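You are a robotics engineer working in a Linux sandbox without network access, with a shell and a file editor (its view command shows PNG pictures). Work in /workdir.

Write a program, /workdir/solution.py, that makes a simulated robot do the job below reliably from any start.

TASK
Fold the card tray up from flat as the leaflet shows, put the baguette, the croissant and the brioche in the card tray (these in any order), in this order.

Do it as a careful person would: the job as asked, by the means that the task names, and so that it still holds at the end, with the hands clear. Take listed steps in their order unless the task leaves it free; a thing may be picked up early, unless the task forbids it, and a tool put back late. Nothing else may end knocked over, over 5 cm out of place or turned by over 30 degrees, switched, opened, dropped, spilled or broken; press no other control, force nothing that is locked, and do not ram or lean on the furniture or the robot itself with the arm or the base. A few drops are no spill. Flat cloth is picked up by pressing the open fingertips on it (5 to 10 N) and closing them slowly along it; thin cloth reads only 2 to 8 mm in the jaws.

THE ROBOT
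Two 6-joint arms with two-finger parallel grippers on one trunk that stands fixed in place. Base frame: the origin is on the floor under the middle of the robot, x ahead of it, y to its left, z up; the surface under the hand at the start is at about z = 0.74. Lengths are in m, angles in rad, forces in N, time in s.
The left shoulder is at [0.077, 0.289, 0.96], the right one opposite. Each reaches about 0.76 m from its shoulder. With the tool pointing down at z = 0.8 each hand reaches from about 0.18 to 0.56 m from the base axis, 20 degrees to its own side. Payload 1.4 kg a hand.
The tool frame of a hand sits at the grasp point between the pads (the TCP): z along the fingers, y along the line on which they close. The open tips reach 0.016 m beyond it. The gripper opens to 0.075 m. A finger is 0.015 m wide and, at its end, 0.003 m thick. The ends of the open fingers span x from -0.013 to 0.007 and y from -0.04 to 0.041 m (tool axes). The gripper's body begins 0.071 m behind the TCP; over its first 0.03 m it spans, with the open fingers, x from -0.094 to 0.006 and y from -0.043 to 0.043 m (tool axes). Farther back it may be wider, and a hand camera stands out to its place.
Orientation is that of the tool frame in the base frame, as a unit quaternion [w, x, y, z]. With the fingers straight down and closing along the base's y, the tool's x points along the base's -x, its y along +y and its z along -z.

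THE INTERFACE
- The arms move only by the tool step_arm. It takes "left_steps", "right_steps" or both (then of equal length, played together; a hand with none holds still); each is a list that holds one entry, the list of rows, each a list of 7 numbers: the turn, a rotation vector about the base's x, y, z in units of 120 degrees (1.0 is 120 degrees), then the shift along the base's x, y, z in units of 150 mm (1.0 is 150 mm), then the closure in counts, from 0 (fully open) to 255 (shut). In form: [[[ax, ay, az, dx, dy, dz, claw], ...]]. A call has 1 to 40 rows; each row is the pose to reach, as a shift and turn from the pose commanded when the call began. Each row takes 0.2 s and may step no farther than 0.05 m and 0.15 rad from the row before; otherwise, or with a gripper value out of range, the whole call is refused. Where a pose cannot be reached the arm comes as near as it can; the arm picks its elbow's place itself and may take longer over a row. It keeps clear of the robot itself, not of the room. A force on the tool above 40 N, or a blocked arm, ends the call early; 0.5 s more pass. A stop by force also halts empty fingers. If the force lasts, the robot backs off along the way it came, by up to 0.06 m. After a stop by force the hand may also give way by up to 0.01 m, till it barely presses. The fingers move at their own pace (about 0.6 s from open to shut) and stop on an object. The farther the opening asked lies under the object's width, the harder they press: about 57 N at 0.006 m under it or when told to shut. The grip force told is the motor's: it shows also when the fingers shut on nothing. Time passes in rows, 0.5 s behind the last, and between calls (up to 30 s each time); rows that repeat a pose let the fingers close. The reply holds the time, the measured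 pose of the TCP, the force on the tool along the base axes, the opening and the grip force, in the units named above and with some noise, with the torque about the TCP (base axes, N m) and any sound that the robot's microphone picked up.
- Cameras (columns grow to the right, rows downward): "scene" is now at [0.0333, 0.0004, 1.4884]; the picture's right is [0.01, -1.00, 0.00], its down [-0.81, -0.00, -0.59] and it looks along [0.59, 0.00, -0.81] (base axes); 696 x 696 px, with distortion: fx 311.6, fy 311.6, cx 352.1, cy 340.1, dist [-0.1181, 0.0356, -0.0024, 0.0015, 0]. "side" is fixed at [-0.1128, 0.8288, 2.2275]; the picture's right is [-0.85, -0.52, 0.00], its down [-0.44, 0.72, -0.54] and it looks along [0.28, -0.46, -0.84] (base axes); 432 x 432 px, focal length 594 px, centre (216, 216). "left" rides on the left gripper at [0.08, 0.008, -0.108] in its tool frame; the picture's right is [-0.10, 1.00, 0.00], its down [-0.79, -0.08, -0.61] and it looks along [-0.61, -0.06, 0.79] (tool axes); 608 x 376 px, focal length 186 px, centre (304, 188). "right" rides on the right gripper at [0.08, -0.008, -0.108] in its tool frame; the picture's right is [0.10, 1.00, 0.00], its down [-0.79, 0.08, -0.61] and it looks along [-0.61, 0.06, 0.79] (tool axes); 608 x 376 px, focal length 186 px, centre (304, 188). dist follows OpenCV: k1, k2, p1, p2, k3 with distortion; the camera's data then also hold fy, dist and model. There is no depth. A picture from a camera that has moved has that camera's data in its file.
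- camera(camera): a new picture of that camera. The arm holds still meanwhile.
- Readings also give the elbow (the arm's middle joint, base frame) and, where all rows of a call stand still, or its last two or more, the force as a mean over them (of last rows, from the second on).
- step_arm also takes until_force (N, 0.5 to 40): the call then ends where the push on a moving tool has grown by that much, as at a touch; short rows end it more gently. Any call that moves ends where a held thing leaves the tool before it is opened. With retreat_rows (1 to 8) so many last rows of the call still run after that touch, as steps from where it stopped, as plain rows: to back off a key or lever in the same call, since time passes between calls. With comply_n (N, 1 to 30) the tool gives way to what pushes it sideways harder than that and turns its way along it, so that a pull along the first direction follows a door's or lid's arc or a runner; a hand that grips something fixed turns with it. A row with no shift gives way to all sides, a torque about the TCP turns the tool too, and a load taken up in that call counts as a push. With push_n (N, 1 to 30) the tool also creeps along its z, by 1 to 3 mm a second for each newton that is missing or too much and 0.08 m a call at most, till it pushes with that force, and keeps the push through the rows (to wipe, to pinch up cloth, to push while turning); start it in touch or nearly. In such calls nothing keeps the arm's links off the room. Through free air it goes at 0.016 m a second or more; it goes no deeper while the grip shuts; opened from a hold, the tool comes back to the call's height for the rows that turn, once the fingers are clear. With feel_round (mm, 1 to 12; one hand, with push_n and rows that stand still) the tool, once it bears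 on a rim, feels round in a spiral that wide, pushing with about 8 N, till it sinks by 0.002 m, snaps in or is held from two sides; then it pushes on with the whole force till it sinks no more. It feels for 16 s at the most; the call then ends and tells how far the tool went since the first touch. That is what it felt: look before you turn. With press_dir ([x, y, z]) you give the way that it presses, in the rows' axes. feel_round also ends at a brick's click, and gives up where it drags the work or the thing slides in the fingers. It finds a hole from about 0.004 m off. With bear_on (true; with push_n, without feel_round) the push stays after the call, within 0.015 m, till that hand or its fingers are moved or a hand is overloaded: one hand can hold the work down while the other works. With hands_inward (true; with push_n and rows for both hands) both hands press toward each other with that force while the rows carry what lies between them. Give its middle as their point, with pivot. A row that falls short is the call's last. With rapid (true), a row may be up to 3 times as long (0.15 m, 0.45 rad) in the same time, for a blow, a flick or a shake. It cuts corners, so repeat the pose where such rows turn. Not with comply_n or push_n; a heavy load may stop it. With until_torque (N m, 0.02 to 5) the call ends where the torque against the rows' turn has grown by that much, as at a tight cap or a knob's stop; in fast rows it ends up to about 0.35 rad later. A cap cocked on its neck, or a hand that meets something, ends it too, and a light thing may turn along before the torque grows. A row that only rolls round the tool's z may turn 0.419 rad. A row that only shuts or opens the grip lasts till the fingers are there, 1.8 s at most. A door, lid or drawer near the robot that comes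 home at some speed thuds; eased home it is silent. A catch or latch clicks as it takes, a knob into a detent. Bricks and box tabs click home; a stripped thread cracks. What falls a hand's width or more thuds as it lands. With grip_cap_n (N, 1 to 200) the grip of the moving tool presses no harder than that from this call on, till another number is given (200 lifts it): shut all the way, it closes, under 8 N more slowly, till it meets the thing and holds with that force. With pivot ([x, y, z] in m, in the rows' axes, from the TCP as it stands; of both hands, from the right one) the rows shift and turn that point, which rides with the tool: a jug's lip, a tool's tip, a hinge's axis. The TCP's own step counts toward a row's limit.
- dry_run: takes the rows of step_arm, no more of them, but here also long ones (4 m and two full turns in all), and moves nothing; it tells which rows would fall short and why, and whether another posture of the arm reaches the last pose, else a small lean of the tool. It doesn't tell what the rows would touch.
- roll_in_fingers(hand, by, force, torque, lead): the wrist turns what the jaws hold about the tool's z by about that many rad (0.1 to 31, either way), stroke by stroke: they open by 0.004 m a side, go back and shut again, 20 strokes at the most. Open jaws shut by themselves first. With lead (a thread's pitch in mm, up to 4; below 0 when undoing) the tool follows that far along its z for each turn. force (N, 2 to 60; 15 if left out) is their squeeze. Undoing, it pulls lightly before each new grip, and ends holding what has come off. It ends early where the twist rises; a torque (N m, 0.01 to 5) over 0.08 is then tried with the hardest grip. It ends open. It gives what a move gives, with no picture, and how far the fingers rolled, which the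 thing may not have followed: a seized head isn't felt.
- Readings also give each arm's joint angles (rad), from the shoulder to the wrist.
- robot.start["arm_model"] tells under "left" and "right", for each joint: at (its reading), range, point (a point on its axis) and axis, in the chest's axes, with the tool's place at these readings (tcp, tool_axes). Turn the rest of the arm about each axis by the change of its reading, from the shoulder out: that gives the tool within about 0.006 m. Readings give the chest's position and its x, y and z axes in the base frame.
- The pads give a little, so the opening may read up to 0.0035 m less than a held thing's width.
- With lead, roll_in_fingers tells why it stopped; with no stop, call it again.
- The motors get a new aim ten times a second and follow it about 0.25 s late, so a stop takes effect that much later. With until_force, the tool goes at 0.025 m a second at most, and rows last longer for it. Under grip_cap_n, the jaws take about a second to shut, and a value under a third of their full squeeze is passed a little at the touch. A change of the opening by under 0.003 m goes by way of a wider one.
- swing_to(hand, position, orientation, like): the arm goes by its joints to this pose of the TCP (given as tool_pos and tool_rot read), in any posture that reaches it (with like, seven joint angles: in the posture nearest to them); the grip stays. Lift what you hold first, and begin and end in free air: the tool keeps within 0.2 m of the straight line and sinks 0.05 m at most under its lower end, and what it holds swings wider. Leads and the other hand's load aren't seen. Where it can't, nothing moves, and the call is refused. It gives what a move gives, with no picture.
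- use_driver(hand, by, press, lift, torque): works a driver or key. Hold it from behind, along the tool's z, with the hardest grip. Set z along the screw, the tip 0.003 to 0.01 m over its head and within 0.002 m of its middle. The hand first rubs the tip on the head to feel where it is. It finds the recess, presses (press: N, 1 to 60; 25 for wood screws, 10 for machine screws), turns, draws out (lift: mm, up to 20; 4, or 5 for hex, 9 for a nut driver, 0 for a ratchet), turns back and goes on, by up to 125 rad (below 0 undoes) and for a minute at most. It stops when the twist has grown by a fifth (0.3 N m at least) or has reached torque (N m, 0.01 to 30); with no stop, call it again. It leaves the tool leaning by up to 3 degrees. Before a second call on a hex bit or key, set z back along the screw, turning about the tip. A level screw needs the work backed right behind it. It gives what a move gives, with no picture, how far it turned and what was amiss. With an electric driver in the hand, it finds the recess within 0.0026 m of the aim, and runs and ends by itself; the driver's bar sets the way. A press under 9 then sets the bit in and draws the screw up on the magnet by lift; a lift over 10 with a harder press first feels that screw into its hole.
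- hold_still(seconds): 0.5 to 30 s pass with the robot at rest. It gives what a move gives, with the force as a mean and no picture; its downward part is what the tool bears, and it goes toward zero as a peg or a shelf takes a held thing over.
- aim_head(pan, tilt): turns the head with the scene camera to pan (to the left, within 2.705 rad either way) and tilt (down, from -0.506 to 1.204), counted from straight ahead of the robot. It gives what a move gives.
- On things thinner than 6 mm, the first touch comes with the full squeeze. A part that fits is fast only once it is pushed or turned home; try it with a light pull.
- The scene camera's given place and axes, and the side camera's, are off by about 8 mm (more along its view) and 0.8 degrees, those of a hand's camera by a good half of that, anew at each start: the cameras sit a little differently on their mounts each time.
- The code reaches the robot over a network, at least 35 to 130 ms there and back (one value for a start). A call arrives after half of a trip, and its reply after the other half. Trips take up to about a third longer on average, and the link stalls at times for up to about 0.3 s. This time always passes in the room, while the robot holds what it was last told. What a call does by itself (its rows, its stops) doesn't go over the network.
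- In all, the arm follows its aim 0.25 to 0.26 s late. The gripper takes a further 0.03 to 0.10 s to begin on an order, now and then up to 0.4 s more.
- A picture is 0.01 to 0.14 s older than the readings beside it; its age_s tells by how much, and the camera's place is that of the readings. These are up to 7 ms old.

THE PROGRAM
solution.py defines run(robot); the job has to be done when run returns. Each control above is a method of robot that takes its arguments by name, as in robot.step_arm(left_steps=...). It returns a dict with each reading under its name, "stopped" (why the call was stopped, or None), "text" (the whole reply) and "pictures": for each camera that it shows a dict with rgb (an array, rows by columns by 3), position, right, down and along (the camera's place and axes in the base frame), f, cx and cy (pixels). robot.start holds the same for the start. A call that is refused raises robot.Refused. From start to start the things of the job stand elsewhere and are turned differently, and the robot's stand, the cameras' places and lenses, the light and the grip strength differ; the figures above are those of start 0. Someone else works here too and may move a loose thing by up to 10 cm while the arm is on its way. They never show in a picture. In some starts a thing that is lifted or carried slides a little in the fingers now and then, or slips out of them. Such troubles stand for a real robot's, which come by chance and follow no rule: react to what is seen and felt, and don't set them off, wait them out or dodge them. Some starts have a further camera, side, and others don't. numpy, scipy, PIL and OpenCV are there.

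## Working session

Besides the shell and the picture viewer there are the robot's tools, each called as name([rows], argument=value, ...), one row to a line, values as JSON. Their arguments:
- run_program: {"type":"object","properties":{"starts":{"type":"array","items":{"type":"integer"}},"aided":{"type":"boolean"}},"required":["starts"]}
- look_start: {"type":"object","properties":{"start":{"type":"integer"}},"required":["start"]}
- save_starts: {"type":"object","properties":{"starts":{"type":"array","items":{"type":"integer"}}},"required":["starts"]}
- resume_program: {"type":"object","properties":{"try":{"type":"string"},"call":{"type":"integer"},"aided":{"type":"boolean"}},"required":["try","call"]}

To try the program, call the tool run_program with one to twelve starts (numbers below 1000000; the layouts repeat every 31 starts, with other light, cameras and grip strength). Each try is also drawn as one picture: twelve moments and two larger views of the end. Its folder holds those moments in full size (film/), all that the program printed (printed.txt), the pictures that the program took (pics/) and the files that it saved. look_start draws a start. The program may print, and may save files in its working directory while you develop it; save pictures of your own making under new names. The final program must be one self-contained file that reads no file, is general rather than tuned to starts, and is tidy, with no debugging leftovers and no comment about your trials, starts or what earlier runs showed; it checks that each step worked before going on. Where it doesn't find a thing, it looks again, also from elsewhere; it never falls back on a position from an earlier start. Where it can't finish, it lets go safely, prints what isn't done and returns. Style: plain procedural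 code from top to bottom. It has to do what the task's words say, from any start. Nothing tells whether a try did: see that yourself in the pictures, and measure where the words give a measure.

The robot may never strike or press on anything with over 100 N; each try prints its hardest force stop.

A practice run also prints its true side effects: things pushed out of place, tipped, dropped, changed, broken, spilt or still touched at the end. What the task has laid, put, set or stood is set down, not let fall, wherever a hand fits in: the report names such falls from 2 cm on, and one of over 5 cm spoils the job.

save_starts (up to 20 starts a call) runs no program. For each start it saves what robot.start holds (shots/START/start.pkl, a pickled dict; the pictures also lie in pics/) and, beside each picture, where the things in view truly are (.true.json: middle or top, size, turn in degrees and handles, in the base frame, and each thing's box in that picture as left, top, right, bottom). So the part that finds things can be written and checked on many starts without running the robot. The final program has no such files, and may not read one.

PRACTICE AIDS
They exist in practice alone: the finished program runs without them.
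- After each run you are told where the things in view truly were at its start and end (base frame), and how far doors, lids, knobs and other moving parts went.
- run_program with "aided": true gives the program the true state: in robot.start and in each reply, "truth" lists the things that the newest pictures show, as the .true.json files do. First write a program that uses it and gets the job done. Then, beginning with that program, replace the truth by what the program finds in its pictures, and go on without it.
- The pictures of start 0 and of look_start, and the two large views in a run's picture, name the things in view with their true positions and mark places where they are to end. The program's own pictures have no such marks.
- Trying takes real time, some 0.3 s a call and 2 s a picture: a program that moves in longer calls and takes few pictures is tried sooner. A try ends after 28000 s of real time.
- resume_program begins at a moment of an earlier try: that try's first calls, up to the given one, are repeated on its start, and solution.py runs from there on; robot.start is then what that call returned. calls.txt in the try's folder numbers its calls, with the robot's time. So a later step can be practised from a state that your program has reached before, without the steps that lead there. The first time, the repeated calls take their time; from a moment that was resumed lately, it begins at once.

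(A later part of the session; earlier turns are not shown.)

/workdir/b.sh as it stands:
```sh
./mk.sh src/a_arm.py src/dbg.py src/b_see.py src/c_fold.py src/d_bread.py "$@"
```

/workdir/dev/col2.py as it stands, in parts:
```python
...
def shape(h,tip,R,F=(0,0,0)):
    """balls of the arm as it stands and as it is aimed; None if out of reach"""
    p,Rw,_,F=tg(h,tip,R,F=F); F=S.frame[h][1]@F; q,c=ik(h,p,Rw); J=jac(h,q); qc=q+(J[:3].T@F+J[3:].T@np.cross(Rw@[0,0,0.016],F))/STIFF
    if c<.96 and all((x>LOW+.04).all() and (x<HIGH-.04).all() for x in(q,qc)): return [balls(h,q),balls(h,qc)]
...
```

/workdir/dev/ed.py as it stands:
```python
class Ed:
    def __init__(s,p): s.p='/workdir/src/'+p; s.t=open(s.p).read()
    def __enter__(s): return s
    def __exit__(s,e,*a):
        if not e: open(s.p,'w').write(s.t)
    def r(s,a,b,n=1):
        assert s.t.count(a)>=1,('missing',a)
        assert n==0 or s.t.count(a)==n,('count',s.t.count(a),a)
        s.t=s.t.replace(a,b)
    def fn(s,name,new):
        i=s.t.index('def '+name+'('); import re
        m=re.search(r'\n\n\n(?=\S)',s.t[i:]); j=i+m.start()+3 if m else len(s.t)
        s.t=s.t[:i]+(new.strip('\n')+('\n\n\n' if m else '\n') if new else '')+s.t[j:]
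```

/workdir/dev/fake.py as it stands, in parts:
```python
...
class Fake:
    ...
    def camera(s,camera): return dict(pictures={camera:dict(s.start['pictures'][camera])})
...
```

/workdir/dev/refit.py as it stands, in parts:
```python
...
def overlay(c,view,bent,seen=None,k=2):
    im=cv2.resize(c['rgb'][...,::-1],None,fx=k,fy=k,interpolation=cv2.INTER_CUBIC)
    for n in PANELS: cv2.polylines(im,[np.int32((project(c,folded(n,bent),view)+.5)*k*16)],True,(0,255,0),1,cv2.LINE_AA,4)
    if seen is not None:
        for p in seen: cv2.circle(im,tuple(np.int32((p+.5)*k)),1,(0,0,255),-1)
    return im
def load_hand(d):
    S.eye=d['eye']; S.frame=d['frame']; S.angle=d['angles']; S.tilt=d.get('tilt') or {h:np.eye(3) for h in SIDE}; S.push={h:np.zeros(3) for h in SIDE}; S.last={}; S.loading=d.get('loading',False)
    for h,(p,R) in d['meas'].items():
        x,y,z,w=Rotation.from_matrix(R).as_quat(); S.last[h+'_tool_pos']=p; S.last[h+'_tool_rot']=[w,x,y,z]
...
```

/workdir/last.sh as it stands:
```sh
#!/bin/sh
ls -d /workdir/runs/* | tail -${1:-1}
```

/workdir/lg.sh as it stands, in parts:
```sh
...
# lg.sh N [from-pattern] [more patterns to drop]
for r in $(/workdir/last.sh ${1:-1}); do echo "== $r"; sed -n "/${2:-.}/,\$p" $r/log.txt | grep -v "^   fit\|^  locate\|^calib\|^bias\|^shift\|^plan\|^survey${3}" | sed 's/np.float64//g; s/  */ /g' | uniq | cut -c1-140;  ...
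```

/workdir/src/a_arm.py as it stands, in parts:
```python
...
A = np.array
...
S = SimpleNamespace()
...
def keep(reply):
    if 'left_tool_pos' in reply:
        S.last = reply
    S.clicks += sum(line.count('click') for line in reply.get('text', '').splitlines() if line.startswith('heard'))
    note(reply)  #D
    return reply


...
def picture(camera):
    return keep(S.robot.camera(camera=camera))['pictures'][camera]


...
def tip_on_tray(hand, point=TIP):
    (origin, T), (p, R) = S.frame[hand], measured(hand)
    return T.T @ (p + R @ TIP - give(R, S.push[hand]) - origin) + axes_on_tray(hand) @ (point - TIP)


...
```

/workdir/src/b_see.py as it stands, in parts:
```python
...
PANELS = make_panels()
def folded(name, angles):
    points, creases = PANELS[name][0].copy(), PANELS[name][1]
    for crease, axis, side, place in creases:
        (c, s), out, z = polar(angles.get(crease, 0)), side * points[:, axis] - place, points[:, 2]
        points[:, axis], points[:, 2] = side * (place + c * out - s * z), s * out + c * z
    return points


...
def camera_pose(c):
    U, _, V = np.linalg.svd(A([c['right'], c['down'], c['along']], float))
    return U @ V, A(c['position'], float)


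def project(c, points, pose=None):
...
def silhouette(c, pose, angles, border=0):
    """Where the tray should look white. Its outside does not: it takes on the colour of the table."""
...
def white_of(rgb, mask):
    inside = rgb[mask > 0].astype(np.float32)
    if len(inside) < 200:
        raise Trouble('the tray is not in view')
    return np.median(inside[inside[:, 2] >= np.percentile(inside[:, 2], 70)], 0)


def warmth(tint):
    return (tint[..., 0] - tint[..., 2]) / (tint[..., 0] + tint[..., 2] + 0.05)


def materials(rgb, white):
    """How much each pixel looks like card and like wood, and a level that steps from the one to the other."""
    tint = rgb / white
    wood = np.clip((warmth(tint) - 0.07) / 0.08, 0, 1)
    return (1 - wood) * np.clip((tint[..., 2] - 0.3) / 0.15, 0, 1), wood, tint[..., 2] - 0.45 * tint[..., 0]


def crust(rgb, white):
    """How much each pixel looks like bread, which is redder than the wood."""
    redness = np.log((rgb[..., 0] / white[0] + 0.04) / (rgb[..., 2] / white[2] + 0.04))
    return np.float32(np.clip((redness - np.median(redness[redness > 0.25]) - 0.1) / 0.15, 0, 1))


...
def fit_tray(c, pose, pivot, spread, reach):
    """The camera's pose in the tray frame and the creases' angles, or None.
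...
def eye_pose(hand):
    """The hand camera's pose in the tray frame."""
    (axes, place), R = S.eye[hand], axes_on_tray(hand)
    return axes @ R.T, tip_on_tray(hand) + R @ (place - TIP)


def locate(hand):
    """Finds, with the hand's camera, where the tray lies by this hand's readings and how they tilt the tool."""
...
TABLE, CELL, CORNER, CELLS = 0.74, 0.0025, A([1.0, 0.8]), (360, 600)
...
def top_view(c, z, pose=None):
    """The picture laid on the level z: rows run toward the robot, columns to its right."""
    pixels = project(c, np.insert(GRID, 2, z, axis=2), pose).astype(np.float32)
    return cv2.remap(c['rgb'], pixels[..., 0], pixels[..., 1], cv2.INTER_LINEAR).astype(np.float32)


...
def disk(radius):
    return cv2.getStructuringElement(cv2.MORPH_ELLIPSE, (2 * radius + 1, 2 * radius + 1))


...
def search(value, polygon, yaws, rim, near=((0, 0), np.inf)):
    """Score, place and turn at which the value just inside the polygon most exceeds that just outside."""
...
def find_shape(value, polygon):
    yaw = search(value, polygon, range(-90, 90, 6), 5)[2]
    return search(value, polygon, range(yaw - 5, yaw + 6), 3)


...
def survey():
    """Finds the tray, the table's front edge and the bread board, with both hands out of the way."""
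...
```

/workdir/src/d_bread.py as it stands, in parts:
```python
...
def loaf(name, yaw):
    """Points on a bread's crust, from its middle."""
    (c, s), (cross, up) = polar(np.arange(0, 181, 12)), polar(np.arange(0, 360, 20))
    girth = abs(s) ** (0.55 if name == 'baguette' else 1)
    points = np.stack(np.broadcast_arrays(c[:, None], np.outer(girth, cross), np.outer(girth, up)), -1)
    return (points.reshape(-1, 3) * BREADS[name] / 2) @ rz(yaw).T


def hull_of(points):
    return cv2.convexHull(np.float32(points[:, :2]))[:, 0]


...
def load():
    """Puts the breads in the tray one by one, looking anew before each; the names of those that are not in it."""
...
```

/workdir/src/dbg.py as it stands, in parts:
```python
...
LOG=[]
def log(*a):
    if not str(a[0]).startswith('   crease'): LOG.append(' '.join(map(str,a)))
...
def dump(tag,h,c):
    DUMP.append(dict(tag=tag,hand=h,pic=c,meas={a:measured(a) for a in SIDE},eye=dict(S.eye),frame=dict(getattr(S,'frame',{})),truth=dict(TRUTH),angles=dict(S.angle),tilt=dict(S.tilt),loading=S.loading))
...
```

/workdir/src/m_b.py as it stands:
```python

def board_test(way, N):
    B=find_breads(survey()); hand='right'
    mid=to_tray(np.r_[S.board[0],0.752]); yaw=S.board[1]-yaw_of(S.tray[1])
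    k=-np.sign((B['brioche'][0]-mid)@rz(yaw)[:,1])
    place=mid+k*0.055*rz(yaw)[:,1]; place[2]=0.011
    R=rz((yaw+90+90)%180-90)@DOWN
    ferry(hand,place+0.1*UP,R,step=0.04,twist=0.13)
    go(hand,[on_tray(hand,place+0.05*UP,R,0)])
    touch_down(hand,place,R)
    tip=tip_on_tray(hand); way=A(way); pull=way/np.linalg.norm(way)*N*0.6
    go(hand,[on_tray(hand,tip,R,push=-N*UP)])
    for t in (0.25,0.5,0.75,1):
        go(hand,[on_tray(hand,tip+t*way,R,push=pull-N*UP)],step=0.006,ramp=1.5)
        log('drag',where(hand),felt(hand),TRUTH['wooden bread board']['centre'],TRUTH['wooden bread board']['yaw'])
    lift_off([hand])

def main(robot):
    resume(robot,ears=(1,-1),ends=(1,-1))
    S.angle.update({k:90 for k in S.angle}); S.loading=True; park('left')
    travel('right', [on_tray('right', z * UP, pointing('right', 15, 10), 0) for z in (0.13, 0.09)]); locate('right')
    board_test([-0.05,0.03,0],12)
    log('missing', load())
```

resume_program(try="078_start20", call=373, aided=true)

```text
start 20: the program ran to its end; ended at 845 s after 127 calls; force stops 0; side effects: croissant broken; picture: runs/082_start20/film.png
truly, at the start (base frame, m): card tray middle [0.389, 0.123, 0.741], turned -83.0 degrees; baguette middle [0.581, -0.311, 0.77], turned 173.0 degrees; card tray inside top [0.393, 0.123, 0.742], turned -83.0 degrees; croissant middle [0.407, -0.291, 0.771], turned 173.0 degrees; brioche middle [0.499, -0.271, 0.78], turned 173.0 degrees; card tray front wall middle [0.279, 0.109, 0.741], turned to 0.0 degrees (shut 90.0, open 0.0); card tray right front ear middle [0.3, -0.038, 0.741], turned to 0.0 degrees (shut 90.0, open 0.0); wooden bread board middle [0.494, -0.301, 0.746], turned 173.0 degrees; card tray right outer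 wall middle [0.406, -0.009, 0.741], turned to 0.0 degrees (shut 90.0, open 0.0); card tray right wall top middle [0.409, -0.033, 0.741], turned to 0.0 degrees (shut 90.0, open 0.0); card tray right inner wall middle [0.412, -0.057, 0.741], turned to 0.0 degrees (shut 90.0, open 0.0); card tray left front ear middle [0.262, 0.256, 0.741], turned to 0.0 degrees (shut 90.0, open 0.0); card tray left outer wall middle [0.372, 0.255, 0.741], turned to 0.0 degrees (shut 90.0, open 0.0); card tray left wall top middle [0.369, 0.279, 0.741], turned to 0.0 degrees (shut 90.0, open 0.0); card tray back wall middle [0.499, 0.137, 0.741], turned to 0.0 degrees (shut 90.0, open 0.0); card tray right back ear middle [0.516, -0.01, 0.741], turned to 0.0 degrees (shut 90.0, open 0.0)
truly, at the end (base frame, m): card tray middle [0.39, 0.125, 0.741], turned -92.0 degrees; baguette middle [0.427, 0.116, 0.76], turned 178.0 degrees; card tray inside top [0.394, 0.125, 0.742], turned -92.0 degrees; croissant middle [0.371, 0.172, 0.759], turned 150.0 degrees; brioche middle [0.485, -0.257, 0.78], turned 169.0 degrees; card tray left front ear middle [0.343, 0.235, 0.765], turned to 89.6 degrees (shut 90.0, open 0.0); card tray left wall top middle [0.394, 0.234, 0.785], turned to 88.4 degrees (shut 90.0, open 0.0); card tray left outer wall middle [0.394, 0.236, 0.763], turned to 89.3 degrees (shut 90.0, open 0.0); card tray left inner wall middle [0.394, 0.231, 0.764], turned to 90.7 degrees (shut 90.0, open 0.0); wooden bread board middle [0.494, -0.301, 0.746], turned 173.0 degrees; card tray front wall middle [0.3, 0.128, 0.763], turned to 85.3 degrees (shut 90.0, open 0.0)
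truly, parts that move: card tray front wall turns from 90 (shut) to 0 (open) degrees: 0 at the start, 0 to 86.1 on the way, 85.3 at the end; card tray right front ear turns from 90 (shut) to 0 (open) degrees: 0 at the start, 0 to 89.6 on the way, 89.6 at the end; card tray right outer wall turns from 90 (shut) to 0 (open) degrees: 0 at the start, 0 to 89.3 on the way, 89.3 at the end; card tray right wall top turns from 90 (shut) to 0 (open) degrees: 0 at the start, 0 to 89.7 on the way, 89.7 at the end; card tray right inner wall turns from 90 (shut) to 0 (open) degrees: 0 at the start, 0 to 89.4 on the way, 89.4 at the end; card tray left front ear turns from 90 (shut) to 0 (open) degrees: 0 at the start, 0 to 89.6 on the way, 89.6 at the end; card tray left outer wall turns from 90 (shut) to 0 (open) degrees: 0 at the start, 0 to 89.3 on the way, 89.3 at the end; card tray left wall top turns from 90 (shut) to 0 (open) degrees: 0 at the start, 0 to 88.4 on the way, 88.4 at the end
[ WARN:0@107.010] global loadsave.cpp:1063 imwrite_ Unsupported depth image for selected encoder is fallbacked to CV_8U.
TROUBLE the tray is not to be seen
```

```bash
cd /workdir; cat $(./last.sh 1)/log.txt | sed 's/np.float64//g; s/  */ /g' | cut -c1-150 | tail -n +18; cat $(./last.sh 1)/printed.txt
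```

```text
 bread croissant 0.46 [ 0.415 -0.28 ] -88 [0.407, -0.291, 0.771] 173.0
 bread brioche 0.7 [ 0.505 -0.2575] -84 [0.499, -0.271, 0.78] 173.0
 touch [ 95.7 -456. 11.3] [ 97.3308 -455.5611 11. ] 0.0749 [-0.8, 0.7, 8.3]
drag [ 81.5 -445.4 12.1] [-5.5544 2.9639 -9.3825] [0.493, -0.301, 0.746] 173.0
drag [ 64.4 -437.9 10.6] [-4.6595 2.8604 -9.3012] [0.493, -0.301, 0.746] 173.0
drag [ 53.3 -431.8 11. ] [-4.8407 3.2847 -8.1195] [0.493, -0.301, 0.746] 173.0
drag [ 39.9 -423.5 11.3] [-4.5507 2.9698 -9.1816] [0.492, -0.3, 0.746] 173.0
 fit 405 482 0.0 [-0.2 -0. 0. ] [ 37.4 5.5 -19.9] []
walls 90 90
survey [0.4025 0.1126 0.741 ] -1.0 edge 0.216 board (array([ 0.4525, -0.2725]), -6)
 #35 tray [0.394, 0.112, 0.741] -92.0 tilt 0 F=86 B=86 RFe=90 RBe=90 LFe=90 Ro=89 Rt=90 Ri=89 Lo=89 Lt=88 Li=91
 bread baguette 0.59 [ 0.575 -0.2925] 85 [0.58, -0.311, 0.77] 173.0
 bread croissant 0.53 [ 0.3725 -0.2525] 83 [0.357, -0.267, 0.763] 168.0
 bread brioche 0.63 [ 0.4925 -0.245 ] -3 [0.484, -0.257, 0.78] 169.0
grip baguette right 86 -24 -7 90 0 0.86 [0.043 0. 0.0195]
 see baguette 0.55 [ 1.9568 11.7808] -4 [ 0.585 -0.285] [0.58, -0.311, 0.77] 173.0
 see baguette 0.54 [0. 2.5] 0 [ 0.585 -0.2825] [0.58, -0.311, 0.77] 173.0
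 touch [ 191.8 -391.3 15.9] [ 191.9042 -386.5311 6.175 ] 0.0749 [-8.3, -1.6, 8.6]
 gripped [ 193. -385.6 14.6] 0.0446 0.2
 fit 133 135 0.004 [-0.7 -0. 0. ] [ 1.1 0.4 -8.3] []
 locate right [0.4014 0.1121 0.7493] [-1.3 -0.6 4.5]
 see baguette 0.68 [ 0.2247 -23.7979] 0 [0.4425 0.0875] [0.435, 0.084, 0.836] 179.0
 touch [39.8 26.1 2.7] [44.2392 30.0459 5.4493] 0.0418 [-8.6, -9.3, 5.1]
 fit 425 493 0.024 [-0.2 0. 1.2] [ 32.9 3.6 -20. ] []
walls 90 90
survey [0.402 0.112 0.741] -1.2 edge 0.216 board (array([ 0.49 , -0.2875]), -6)
 #56 tray [0.394, 0.111, 0.741] -92.0 tilt 0 F=86 B=86 RFe=90 RBe=90 LFe=90 Ro=89 Rt=90 Ri=89 Lo=89 Lt=88 Li=91
 bread baguette 0.49 [0.4325 0.095 ] 89 [0.431, 0.102, 0.76] 178.0
 bread croissant 0.51 [ 0.3725 -0.2525] 83 [0.357, -0.267, 0.763] 168.0
 bread brioche 0.63 [ 0.49 -0.245] -6 [0.484, -0.257, 0.78] 169.0
grip croissant right 84 -24 0 90 0 0.64 [-0.036 0.035 0.0195]
 see croissant 0.56 [-12.4703 -6.3258] 0 [ 0.365 -0.2625] [0.357, -0.267, 0.763] 168.0
 see croissant 0.6 [ 0. -5.] 0 [ 0.365 -0.2675] [0.357, -0.267, 0.763] 168.0
 touch [ -32.2 -378.5 11. ] [ -28.0581 -372.9202 2. ] 0.0742 [-4.0, -3.9, 22.0]
 gripped [ -23. -373.6 10.5] 0.0457 3.2
 fit 132 148 0.114 [-0.5 0.4 -0.1] [ 3.1 -0.8 -9.1] []
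TROUBLE put the tray is not where it was
 touch [ -29.4 -377.4 11.2] [ -28.1423 -373.7545 9.8833] 0.0328 [-1.1, -3.1, 12.7]
 fit 414 478 0.026 [-0.2 0. 1.2] [ 33.1 3.7 -20.2] []
walls 90 90
survey [0.4019 0.1119 0.741 ] -1.2 edge 0.216 board (array([ 0.49 , -0.2875]), -6)
 #78 tray [0.394, 0.111, 0.741] -92.0 tilt 0 F=86 B=86 RFe=90 RBe=90 LFe=90 LBe=90 Ro=89 Rt=90 Ri=89 Lo=89 Lt=88 Li=91
 bread baguette 0.49 [0.43 0.095] 86 [0.431, 0.102, 0.76] 178.0
 bread croissant 0.59 [ 0.375 -0.2525] 84 [0.362, -0.27, 0.763] 172.0
 bread brioche 0.62 [ 0.49 -0.245] -6 [0.484, -0.257, 0.78] 169.0
grip croissant right 85 -24 0 90 0 0.64 [-0.036 0.035 0.0195]
 see croissant 0.42 [ 0.2386 -22.675 ] -2 [ 0.375 -0.275] [0.362, -0.27, 0.763] 172.0
 see croissant 0.48 [-2.5 -2.5] 0 [ 0.3725 -0.2775] [0.362, -0.27, 0.763] 172.0
 touch [ -26.9 -385.9 11.8] [ -20.2316 -382.6571 13. ] 0.0742 [-3.2, -1.9, 11.2]
 gripped [ -25.3 -382.6 13.8] 0.0396 3.8
 fit 49 52 0.072 [-0.2 -0. -0.3] [ 4.7 0.1 -1.9] []
TROUBLE put the tray is not where it was
 touch [ -27.1 -385.4 13.7] [ -20.3306 -383.4897 15.6866] 0.031 [-0.9, -1.6, 9.0]
 fit 421 480 0.024 [-0.2 0. 1.2] [ 33. 3.7 -20.1] []
walls 90 90
survey [0.402 0.1119 0.741 ] -1.2 edge 0.216 board (array([ 0.4925, -0.2875]), -6)
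 #100 tray [0.394, 0.111, 0.741] -92.0 tilt 0 F=86 B=86 RFe=90 RBe=90 LFe=90 LBe=90 Ro=89 Rt=90 Ri=89 Lo=89 Lt=88 Li=91
 bread baguette 0.49 [0.43 0.095] 86 [0.431, 0.102, 0.76] 178.0
 bread croissant 0.59 [ 0.375 -0.2575] 82 [0.362, -0.273, 0.763] 169.0
 bread brioche 0.64 [ 0.4925 -0.245 ] -1 [0.485, -0.257, 0.78] 169.0
grip croissant right 83 -24 0 90 0 0.64 [-0.036 0.035 0.0195]
 see croissant 0.46 [ 0.2385 -20.1786] 0 [ 0.375 -0.2775] [0.362, -0.273, 0.763] 169.0
 see croissant 0.48 [ 0. -2.5] 0 [ 0.375 -0.28 ] [0.362, -0.273, 0.763] 169.0
 touch [ -22.7 -388. 11.3] [ -17.8589 -385.0977 13. ] 0.0749 [-2.8, -1.9, 10.7]
 gripped [ -22.4 -386.6 13.4] 0.0454 0.5
 fit 42 46 0.037 [-0.1 -0. -0.3] [9. 6.5 4.6] []
 locate right [0.3928 0.1056 0.7364] [-1.2 -0.6 4.8]
 see croissant 0.41 [ 21.0031 -23.7792] 18 [0.395 0.13 ] [0.358, 0.156, 0.838] 176.0
 touch [-44.5 76.7 11.1] [-47.2241 70.0235 4.8833] 0.0259 [-3.8, -7.3, 8.0]
 fit 3 5 0.003 [ 0. -0. -1.4] [ 0.7 -9.2 0.5] []
 fit 4 6 0.013 [ 0. -0. -2.9] [ 0.1 -16.7 0.9] []
 fit 85 86 0.0 [ 0. -0. -0.3] [38.6 -7.8 -3. ] []
 fit 41 47 0.278 [ 0. -0. -14.1] [-17.6 55.4 7.1] []
TROUBLE the tray is not to be seen
[ WARN:0@107.010] global loadsave.cpp:1063 imwrite_ Unsupported depth image for selected encoder is fallbacked to CV_8U.
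TROUBLE the tray is not to be seen
```

```bash
cd /workdir; r=runs/082_start20; ls $r $r/pics | grep -v json | tr '\n' ' '; python3 - <<'E'
import cv2,glob,numpy as np
r='/workdir/runs/082_start20/'
f=sorted(glob.glob(r+'pics/*_right.png'))
print(f)
f=f[3:]
ims=[cv2.imread(x) for x in f][:9]
while len(ims)%3: ims.append(ims[0]*0)
cv2.imwrite('/workdir/v/a.png',np.vstack([np.hstack(ims[i:i+3]) for i in range(0,len(ims),3)]))
E
```

```text
runs/082_start20: calls.txt dump.pkl film film.png log.txt pics printed.txt see_104.png see_106.png see_114.png see_39.png see_41.png see_49.png see_60.png see_62.png see_82.png see_84.png solution.py  runs/082_start20/pics: 426_scene.png 431_scene.png 434_left.png 436_left.png 438_left.png 442_right.png 444_right.png 446_right.png 448_scene.png 461_scene.png 464_right.png 466_right.png 474_right.png 483_scene.png 486_right.png 488_right.png 496_right.png 506_scene.png 509_right.png 511_right.png 519_right.png 529_scene.png 532_right.png 534_right.png 542_right.png 550_scene.png 552_scene.png 554_scene.png 556_scene.png ['/workdir/runs/082_start20/pics/442_right.png', '/workdir/runs/082_start20/pics/444_right.png', '/workdir/runs/082_start20/pics/446_right.png', '/workdir/runs/082_start20/pics/464_right.png', '/workdir/runs/082_start20/pics/466_right.png', '/workdir/runs/082_start20/pics/474_right.png', '/workdir/runs/082_start20/pics/486_right.png', '/workdir/runs/082_start20/pics/488_right.png', '/workdir/runs/082_start20/pics/496_right.png', '/workdir/runs/082_start20/pics/509_right.png', '/workdir/runs/082_start20/pics/511_right.png', '/workdir/runs/082_start20/pics/519_right.png', '/workdir/runs/082_start20/pics/532_right.png', '/workdir/runs/082_start20/pics/534_right.png', '/workdir/runs/082_start20/pics/542_right.png']
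```

View /workdir/v/a.png

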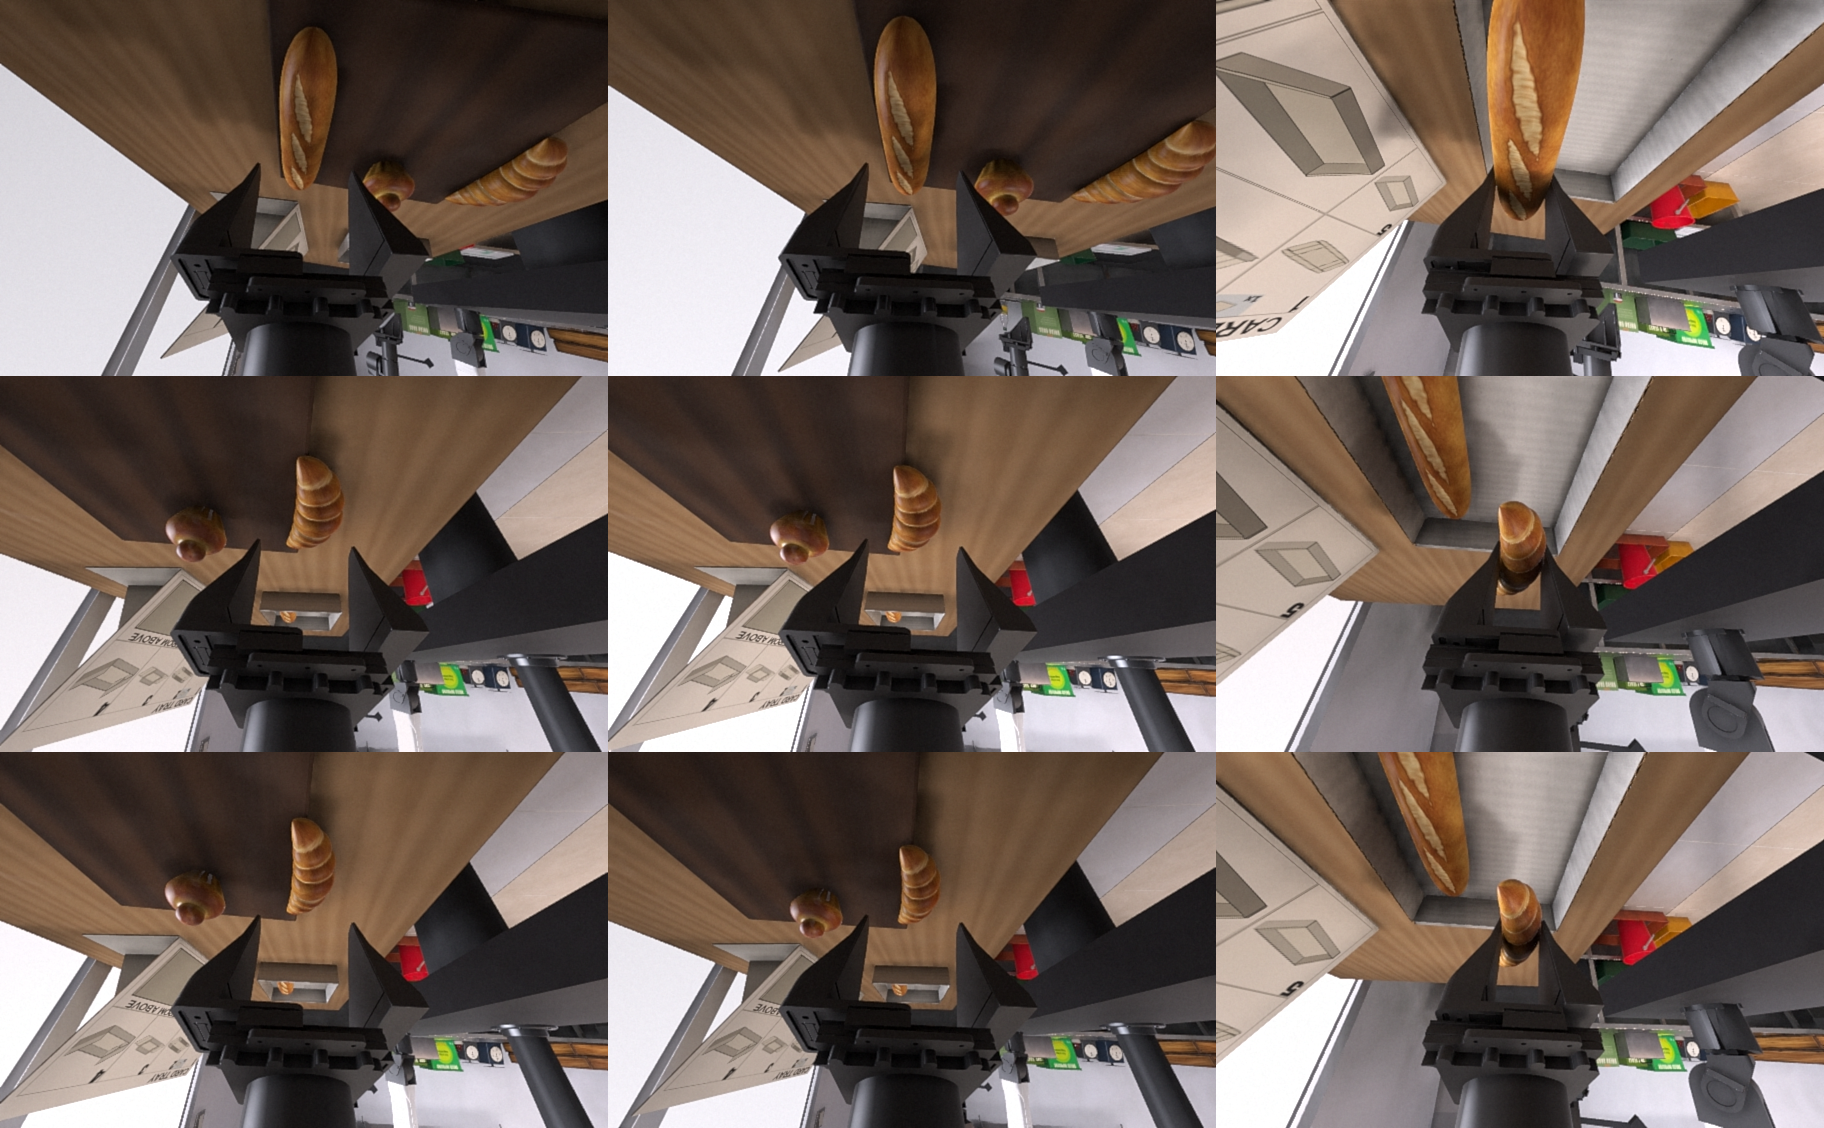

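```bash
cd /workdir; python3 - <<'E'
import sys; sys.path.insert(0,'/workdir/dev')
from ed import Ed
with Ed('b_see.py') as e:
  e.r('''    if S.loading:
        bread = cv2.morphologyEx(np.uint8(crust(c['rgb'], c['white']) > 0.6), cv2.MORPH_OPEN, disk(1))
        wood *= 1 - cv2.dilate(bread, disk(3 if 'dist' in c else 9))
''','')
  e.r("> 0.06 * (mask * card).sum():","> (1.5 if S.loading else 0.06) * (mask * card).sum():")
E
./b.sh src/m_b.py
cat > dev/t82.py <<'E'
import sys; sys.path.insert(0,'/workdir/dev')
from refit import *
D=pickle.load(open('runs/082_start20/dump.pkl','rb')); ims=[]
for d in [d for d in D if d['tag']=='locate'][2:]:
    load_hand(d); h=d['hand']; c=d['pic']; S.white={}; LOG.clear()
    fit_tray(c,eye_pose(h),tip_on_tray(h),[0.005]*6,40); print(LOG)
    ims.append(overlay(c,*S.dbg[0],S.dbg[1],k=1))
solution.park=lambda h:0; solution.dump=lambda *a:0; solution.keep=lambda r:0; S.robot=SimpleNamespace(aim_head=lambda **k:0)
sm=[]
for d in [d for d in D if d['tag']=='scene'][-5:]:
    LOG.clear(); solution.picture=lambda n: dict(d['pic'],position=A(d['pic']['position'])); S.bias=np.zeros(3); S.head_turned=False; S.angle=d['angles']; S.loading=True
    try: c=survey()
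    except Trouble as e: print(e)
    print(LOG[:3],d['truth']['card tray']['centre'])
    o=overlay(d['pic'],*S.dbg[0],S.dbg[1],k=2); sm.append(o[500:500+376,400:400+486])
sm=np.hstack(sm); a=np.hstack(ims); w=min(a.shape[1],sm.shape[1])
cv2.imwrite('v/a.png',cv2.resize(np.vstack([a[:,:w],sm[:,:w]]),None,fx=.8,fy=.8))
E
python3 dev/t82.py
```

```text
['   fit 51 56 0.497 [-0.3 -0.  -0.4] [ 8.3  4.2 -0.9] []']
['   fit 37 47 0.435 [ 0.  -0.  -0.4] [18.1 28.9 22.5] []']
['   fit 39 58 0.395 [ 0.1 -0.2 -0.4] [19.6 41.1 30.6] []']
['   fit 39 61 0.401 [ 0.1 -0.2 -0.3] [19.2 34.6 25.9] []']
['   fit 127 159 0.003 [  0.   -0.  -17.1] [-31.  -53.5   4. ] []', 'walls 90 90', 'survey [0.7078 0.218  0.741 ] 18.1 edge 0.219 board (array([ 0.495, -0.285]), -8)'] [0.394, 0.111, 0.741]
the tray is not to be seen
['   fit 3 5 0.003 [ 0.  -0.  -1.4] [ 0.7 -9.2  0.5] []', '   fit 3 5 0.003 [ 0.  -0.  -1.4] [ 0.7 -9.2  0.5] []', '   fit 3 5 0.003 [ 0.  -0.  -1.4] [ 0.7 -9.2  0.5] []'] [0.39, 0.125, 0.741]
the tray is not to be seen
['   fit 4 6 0.013 [ 0.  -0.  -2.9] [  0.1 -16.7   0.9] []', '   fit 4 6 0.013 [ 0.  -0.  -2.9] [  0.1 -16.7   0.9] []', '   fit 4 6 0.013 [ 0.  -0.  -2.9] [  0.1 -16.7   0.9] []'] [0.39, 0.125, 0.741]
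the tray is not to be seen
['   fit 85 86 0.0 [ 0.  -0.  -0.3] [38.6 -7.8 -3. ] []', '   fit 85 86 0.0 [ 0.  -0.  -0.3] [38.6 -7.8 -3. ] []', '   fit 85 86 0.0 [ 0.  -0.  -0.3] [38.6 -7.8 -3. ] []'] [0.39, 0.125, 0.741]
the tray is not to be seen
['   fit 41 47 0.278 [  0.   -0.  -14.1] [-17.6  55.4   7.1] []', '   fit 41 47 0.278 [  0.   -0.  -14.1] [-17.6  55.4   7.1] []', '   fit 41 47 0.278 [  0.   -0.  -14.1] [-17.6  55.4   7.1] []'] [0.39, 0.125, 0.741]
```

View /workdir/v/a.png

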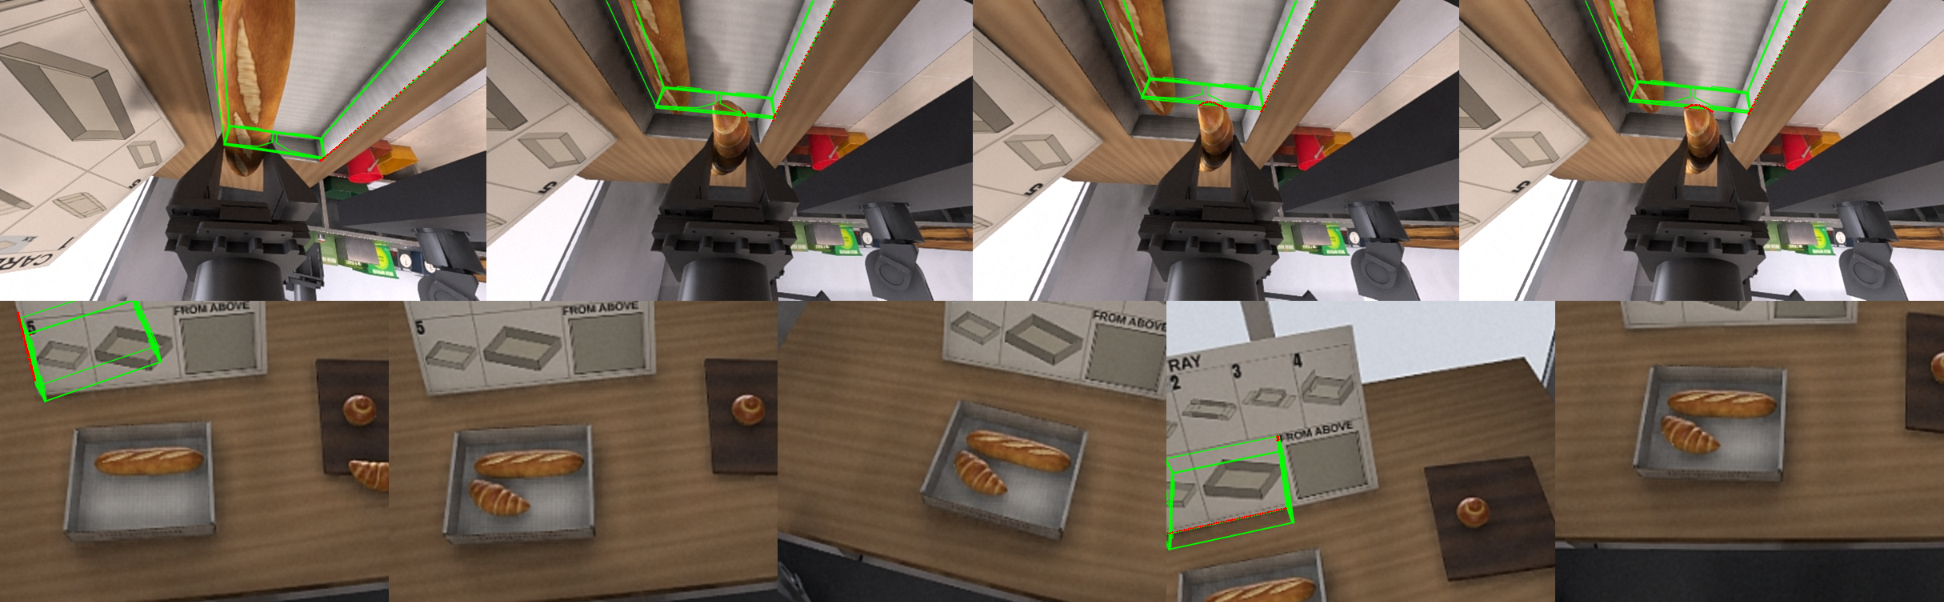

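```bash
cd /workdir; python3 - <<'E'
import sys; sys.path.insert(0,'/workdir/dev')
from ed import Ed
with Ed('b_see.py') as e:
  e.fn('materials','''def materials(rgb, white):
    """How much each pixel looks like card and like wood, and a level that steps from the one to the other.

    The finished tray lies in its own shade, so there only the hue tells.
    """
    tint = rgb / white
    wood = np.clip((warmth(tint) - 0.07) / 0.08, 0, 1)
    if S.loading:
        return 1 - wood, wood, -1.5 * np.clip(warmth(tint), 0, 0.25)
    return (1 - wood) * np.clip((tint[..., 2] - 0.3) / 0.15, 0, 1), wood, tint[..., 2] - 0.45 * tint[..., 0]
''')
  e.r("def fit_tray(c, pose, pivot, spread, reach):","def fit_tray(c, pose, pivot, spread, reach, held=None):")
  e.r("    The camera may turn about the pivot and shift by about spread.\n","    The camera may turn about the pivot and shift by about spread. Held points hide a part of the picture.\n")
  e.r('''    loose = [name''','''    if held is not None:
        for image in (card, wood):
            cv2.fillConvexPoly(image, np.int32(hull_of(project(c, held, pose))), 0)
    loose = [name''')
  e.r("def locate(hand):","def locate(hand, held=None):")
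  e.r("spread, 40)","spread, 40, held)")
  e.r('''def footprint(angles):''','''def hull_of(points):
    return cv2.convexHull(np.float32(points[:, :2]))[:, 0]


def footprint(angles):''')
  e.r("cv2.convexHull(np.float32(np.vstack([folded(name, angles)[:, :2] for name in PANELS])))[:, 0]","hull_of(np.vstack([folded(name, angles) for name in PANELS]))")
  e.fn('find_shape','''def find_shape(value, polygon, near=ANYWHERE):
    yaw = search(value, polygon, range(-90, 90, 6), 5, near)[2]
    return search(value, polygon, range(yaw - 5, yaw + 6), 3, near)
''')
  e.r("near=((0, 0), np.inf)):","near):")
  e.r("BOARD = A(","ANYWHERE = (0, 0), np.inf\nBOARD = A(")
  e.r('''        top, (axes, place) = top_view(c, TABLE), camera_pose(c)
        pale = np.clip(np.log((top[..., 2] + 8) / (np.median(top[100:280, 150:450, 2]) + 8)), 0, 0.7)
        _, origin, yaw = find_shape(pale, footprint(S.angle))
''','''        top, (axes, place) = np.log(top_view(c, TABLE + 0.03 * S.loading) + 8), camera_pose(c)
        top -= np.median(top[100:280, 150:450], (0, 1))
        pale, grey = np.clip(top[..., 2], 0, 0.7), np.clip(top[..., 2] - top[..., 0], 0, 0.4)
        _, origin, yaw = find_shape(grey + pale * (not S.loading), footprint(S.angle))
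''')
with Ed('d_bread.py') as e:
  e.fn('hull_of','')
with Ed('dbg.py') as e: pass
E
./b.sh src/m_b.py
python3 - <<'E'
s=open('/workdir/dev/t82.py').read()
s=s.replace("fit_tray(c,eye_pose(h),tip_on_tray(h),[0.005]*6,40)","fit_tray(c,eye_pose(h),tip_on_tray(h),[0.005]*6,40,tip_on_tray(h)+[0,0,0.016]+1.3*loaf('croissant' if ims else 'baguette',90))")
open('/workdir/dev/t82.py','w').write(s)
E
python3 dev/t82.py
```

```text
['   fit 109 114 0.0 [-0.5  0.  -0.3] [ 1.6 -1.  -8.4] []']
['   fit 54 68 0.386 [-0.4 -0.1 -0.3] [ 15.3 -11.5  15.6] []']
['   fit 83 105 0.502 [-0.   0.1 -0.5] [ -2.4  11.7 -18.1] []']
['   fit 115 145 0.378 [-0.6  0.2 -0.1] [ 2.7 -0.6 -9.6] []']
['   fit 343 447 0.285 [-0.1  0.   0.6] [24.1  4.1 -4.6] []', 'walls 90 90', 'survey [0.3858 0.1116 0.741 ] -1.6 edge 0.216 board (array([ 0.49  , -0.2875]), -6)'] [0.394, 0.111, 0.741]
['   fit 348 422 0.474 [-0.2  0.   0.5] [ 35.8   9.2 -26.6] []', 'walls 90 90', 'survey [0.3814 0.1242 0.741 ] -1.5 edge 0.214 board (array([ 0.4875, -0.285 ]), -6)'] [0.39, 0.125, 0.741]
['   fit 360 463 0.498 [-0.1 -0.   0.5] [ 33.    8.  -25.1] []', 'walls 90 90', 'survey [0.3793 0.1253 0.741 ] -1.5 edge 0.214 board (array([ 0.485, -0.285]), -6)'] [0.39, 0.125, 0.741]
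['   fit 328 391 0.475 [-0.2 -0.   0.2] [ 34.5  11.  -29.1] []', 'walls 90 90', 'survey [0.3828 0.1222 0.741 ] -1.2 edge 0.216 board (array([ 0.49  , -0.2875]), -6)'] [0.39, 0.125, 0.741]
['   fit 371 453 0.47 [-0.2  0.   0.8] [ 34.4   8.8 -25.7] []', 'walls 90 90', 'survey [0.3804 0.1246 0.741 ] -1.8 edge 0.214 board (array([ 0.485, -0.285]), -6)'] [0.39, 0.125, 0.741]
```

View /workdir/v/a.png

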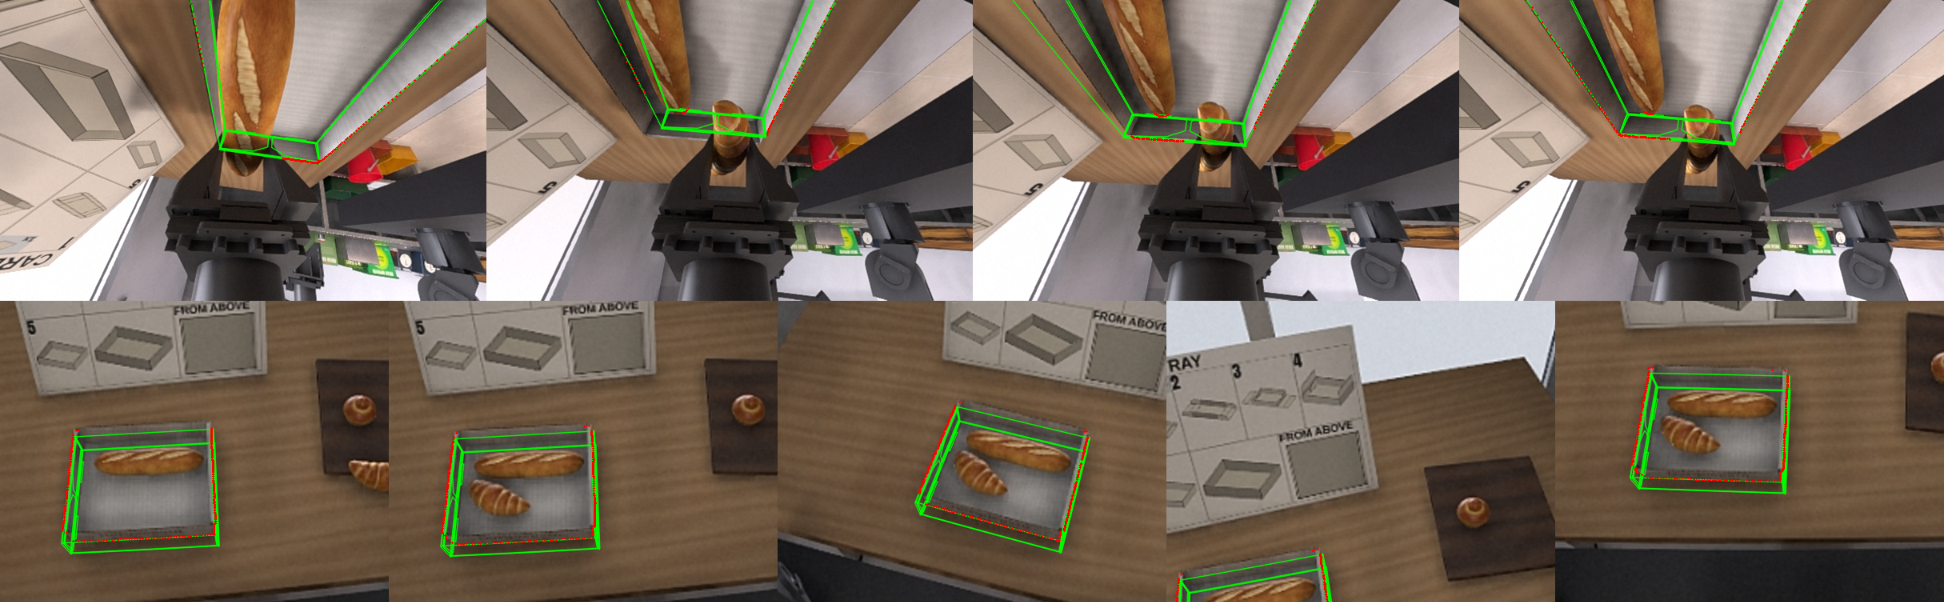

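```bash
cd /workdir; cat > dev/t82b.py <<'E'
import sys; sys.path.insert(0,'/workdir/dev')
from refit import *
D=pickle.load(open('runs/082_start20/dump.pkl','rb')); ims=[]
for d in [d for d in D if d['tag']=='locate'][2:4]+[d for d in D if d['tag']=='bread'][2:3]:
    load_hand(d); h=d['hand']; c=d['pic']
    if d['tag']=='locate': white=white_of(c['rgb'],silhouette(c,eye_pose(h),S.angle)); print(white)
    w=warmth(cv2.GaussianBlur(c['rgb'].astype(np.float32),(0,0),1)/white)
    ims.append(cv2.applyColorMap(np.uint8(np.clip(w/0.6,0,1)*255),cv2.COLORMAP_TURBO))
bar=cv2.applyColorMap(np.uint8(np.tile(np.linspace(0,255,608*3),(20,1))),cv2.COLORMAP_TURBO); bar[:,::304]=0
cv2.imwrite('v/a.png',np.vstack([np.hstack(ims),bar]))
E
python3 dev/t82b.py
```

```text
[185. 175. 171.]
[167. 158. 155.]
```

View /workdir/v/a.png

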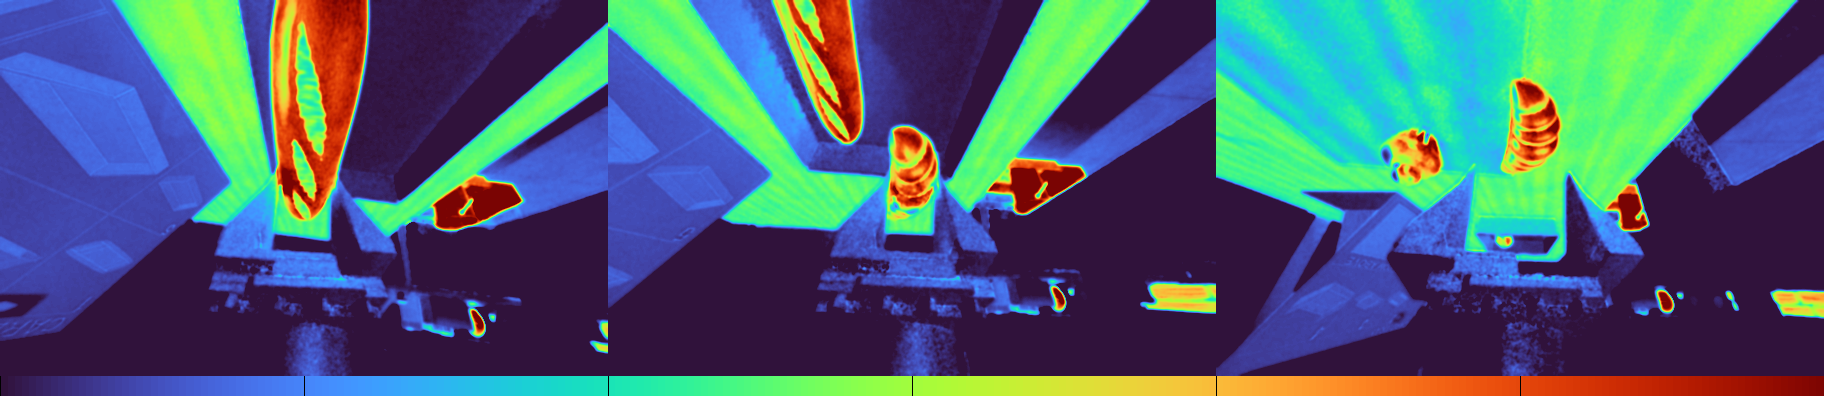

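```bash
cd /workdir; python3 - <<'E'
import sys; sys.path.insert(0,'/workdir/dev')
from ed import Ed
with Ed('b_see.py') as e:
  e.fn('materials','''def materials(c):
    """How much each pixel looks like card and like wood, and a level that steps from the one to the other.

    Under the hand the finished tray is dim and takes on some of the bread's colour, so there only the hue tells.
    """
    tint = c['rgb'] / c['white']
    hue = warmth(tint)
    if S.loading and c['name'] != 'scene':
        wood = np.clip((hue - 0.15) / 0.07, 0, 1)
        return 1 - wood, wood * (hue < 0.36), -2 * np.clip(hue, 0.1, 0.26)
    wood = np.clip((hue - 0.07) / 0.08, 0, 1)
    return (1 - wood) * np.clip((tint[..., 2] - 0.3) / 0.15, 0, 1), wood, tint[..., 2] - 0.45 * tint[..., 0]
''')
  e.r("materials(c['rgb'], c['white'])","materials(c)")
  e.r("(120 if 'dist' in c else 40)","(120 if c['name'] == 'scene' else 40)")
with Ed('a_arm.py') as e:
  e.r("return keep(S.robot.camera(camera=camera))['pictures'][camera]","return {**keep(S.robot.camera(camera=camera))['pictures'][camera], 'name': camera}")
E
./b.sh src/m_b.py
sed -i "s/def load_hand(d):/def load_hand(d):\n    d['pic']['name']=d['hand']/" dev/refit.py; sed -i "s/dict(d\['pic'\],position/dict(d['pic'],name='scene',position/" dev/t82.py
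python3 dev/t82.py
```

```text
['   fit 106 110 0.0 [-0.7  0.  -0.4] [ 1.7 -0.9 -8.8] []']
['   fit 112 142 0.088 [-0.7  0.1 -0.2] [  3.   -0.2 -10.3] []']
['   fit 109 142 0.088 [-0.6  0.2 -0.3] [ 1.9 -1.2 -9.9] []']
['   fit 117 139 0.086 [-0.7  0.2 -0.2] [ 2.9 -0.8 -9.9] []']
['   fit 432 489 0.277 [-0.2  0.   0.1] [ 8.4  3.3 -1.5] []', 'walls 90 90', 'survey [0.4015 0.1118 0.741 ] -1.1 edge 0.216 board (array([ 0.4925, -0.2875]), -6)'] [0.394, 0.111, 0.741]
['   fit 412 477 0.497 [-0.2 -0.   0.2] [ 19.1   7.6 -20.5] []', 'walls 90 90', 'survey [0.3983 0.1252 0.741 ] -1.2 edge 0.216 board (array([ 0.4925, -0.2875]), -6)'] [0.39, 0.125, 0.741]
['   fit 343 453 0.507 [-0.1 -0.   0.5] [ 30.4   6.8 -19.7] []', 'walls 90 90', 'survey [0.382  0.1265 0.741 ] -1.5 edge 0.214 board (array([ 0.49  , -0.2825]), -8)'] [0.39, 0.125, 0.741]
['   fit 319 378 0.485 [-0.2 -0.   0.3] [ 31.6   9.5 -23.1] []', 'walls 90 90', 'survey [0.3857 0.1237 0.741 ] -1.3 edge 0.216 board (array([ 0.495, -0.29 ]), -6)'] [0.39, 0.125, 0.741]
['   fit 418 477 0.492 [-0.2 -0.   0.3] [ 17.7   7.2 -19.5] []', 'walls 90 90', 'survey [0.3971 0.1257 0.741 ] -1.3 edge 0.214 board (array([ 0.4925, -0.2875]), -6)'] [0.39, 0.125, 0.741]
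```

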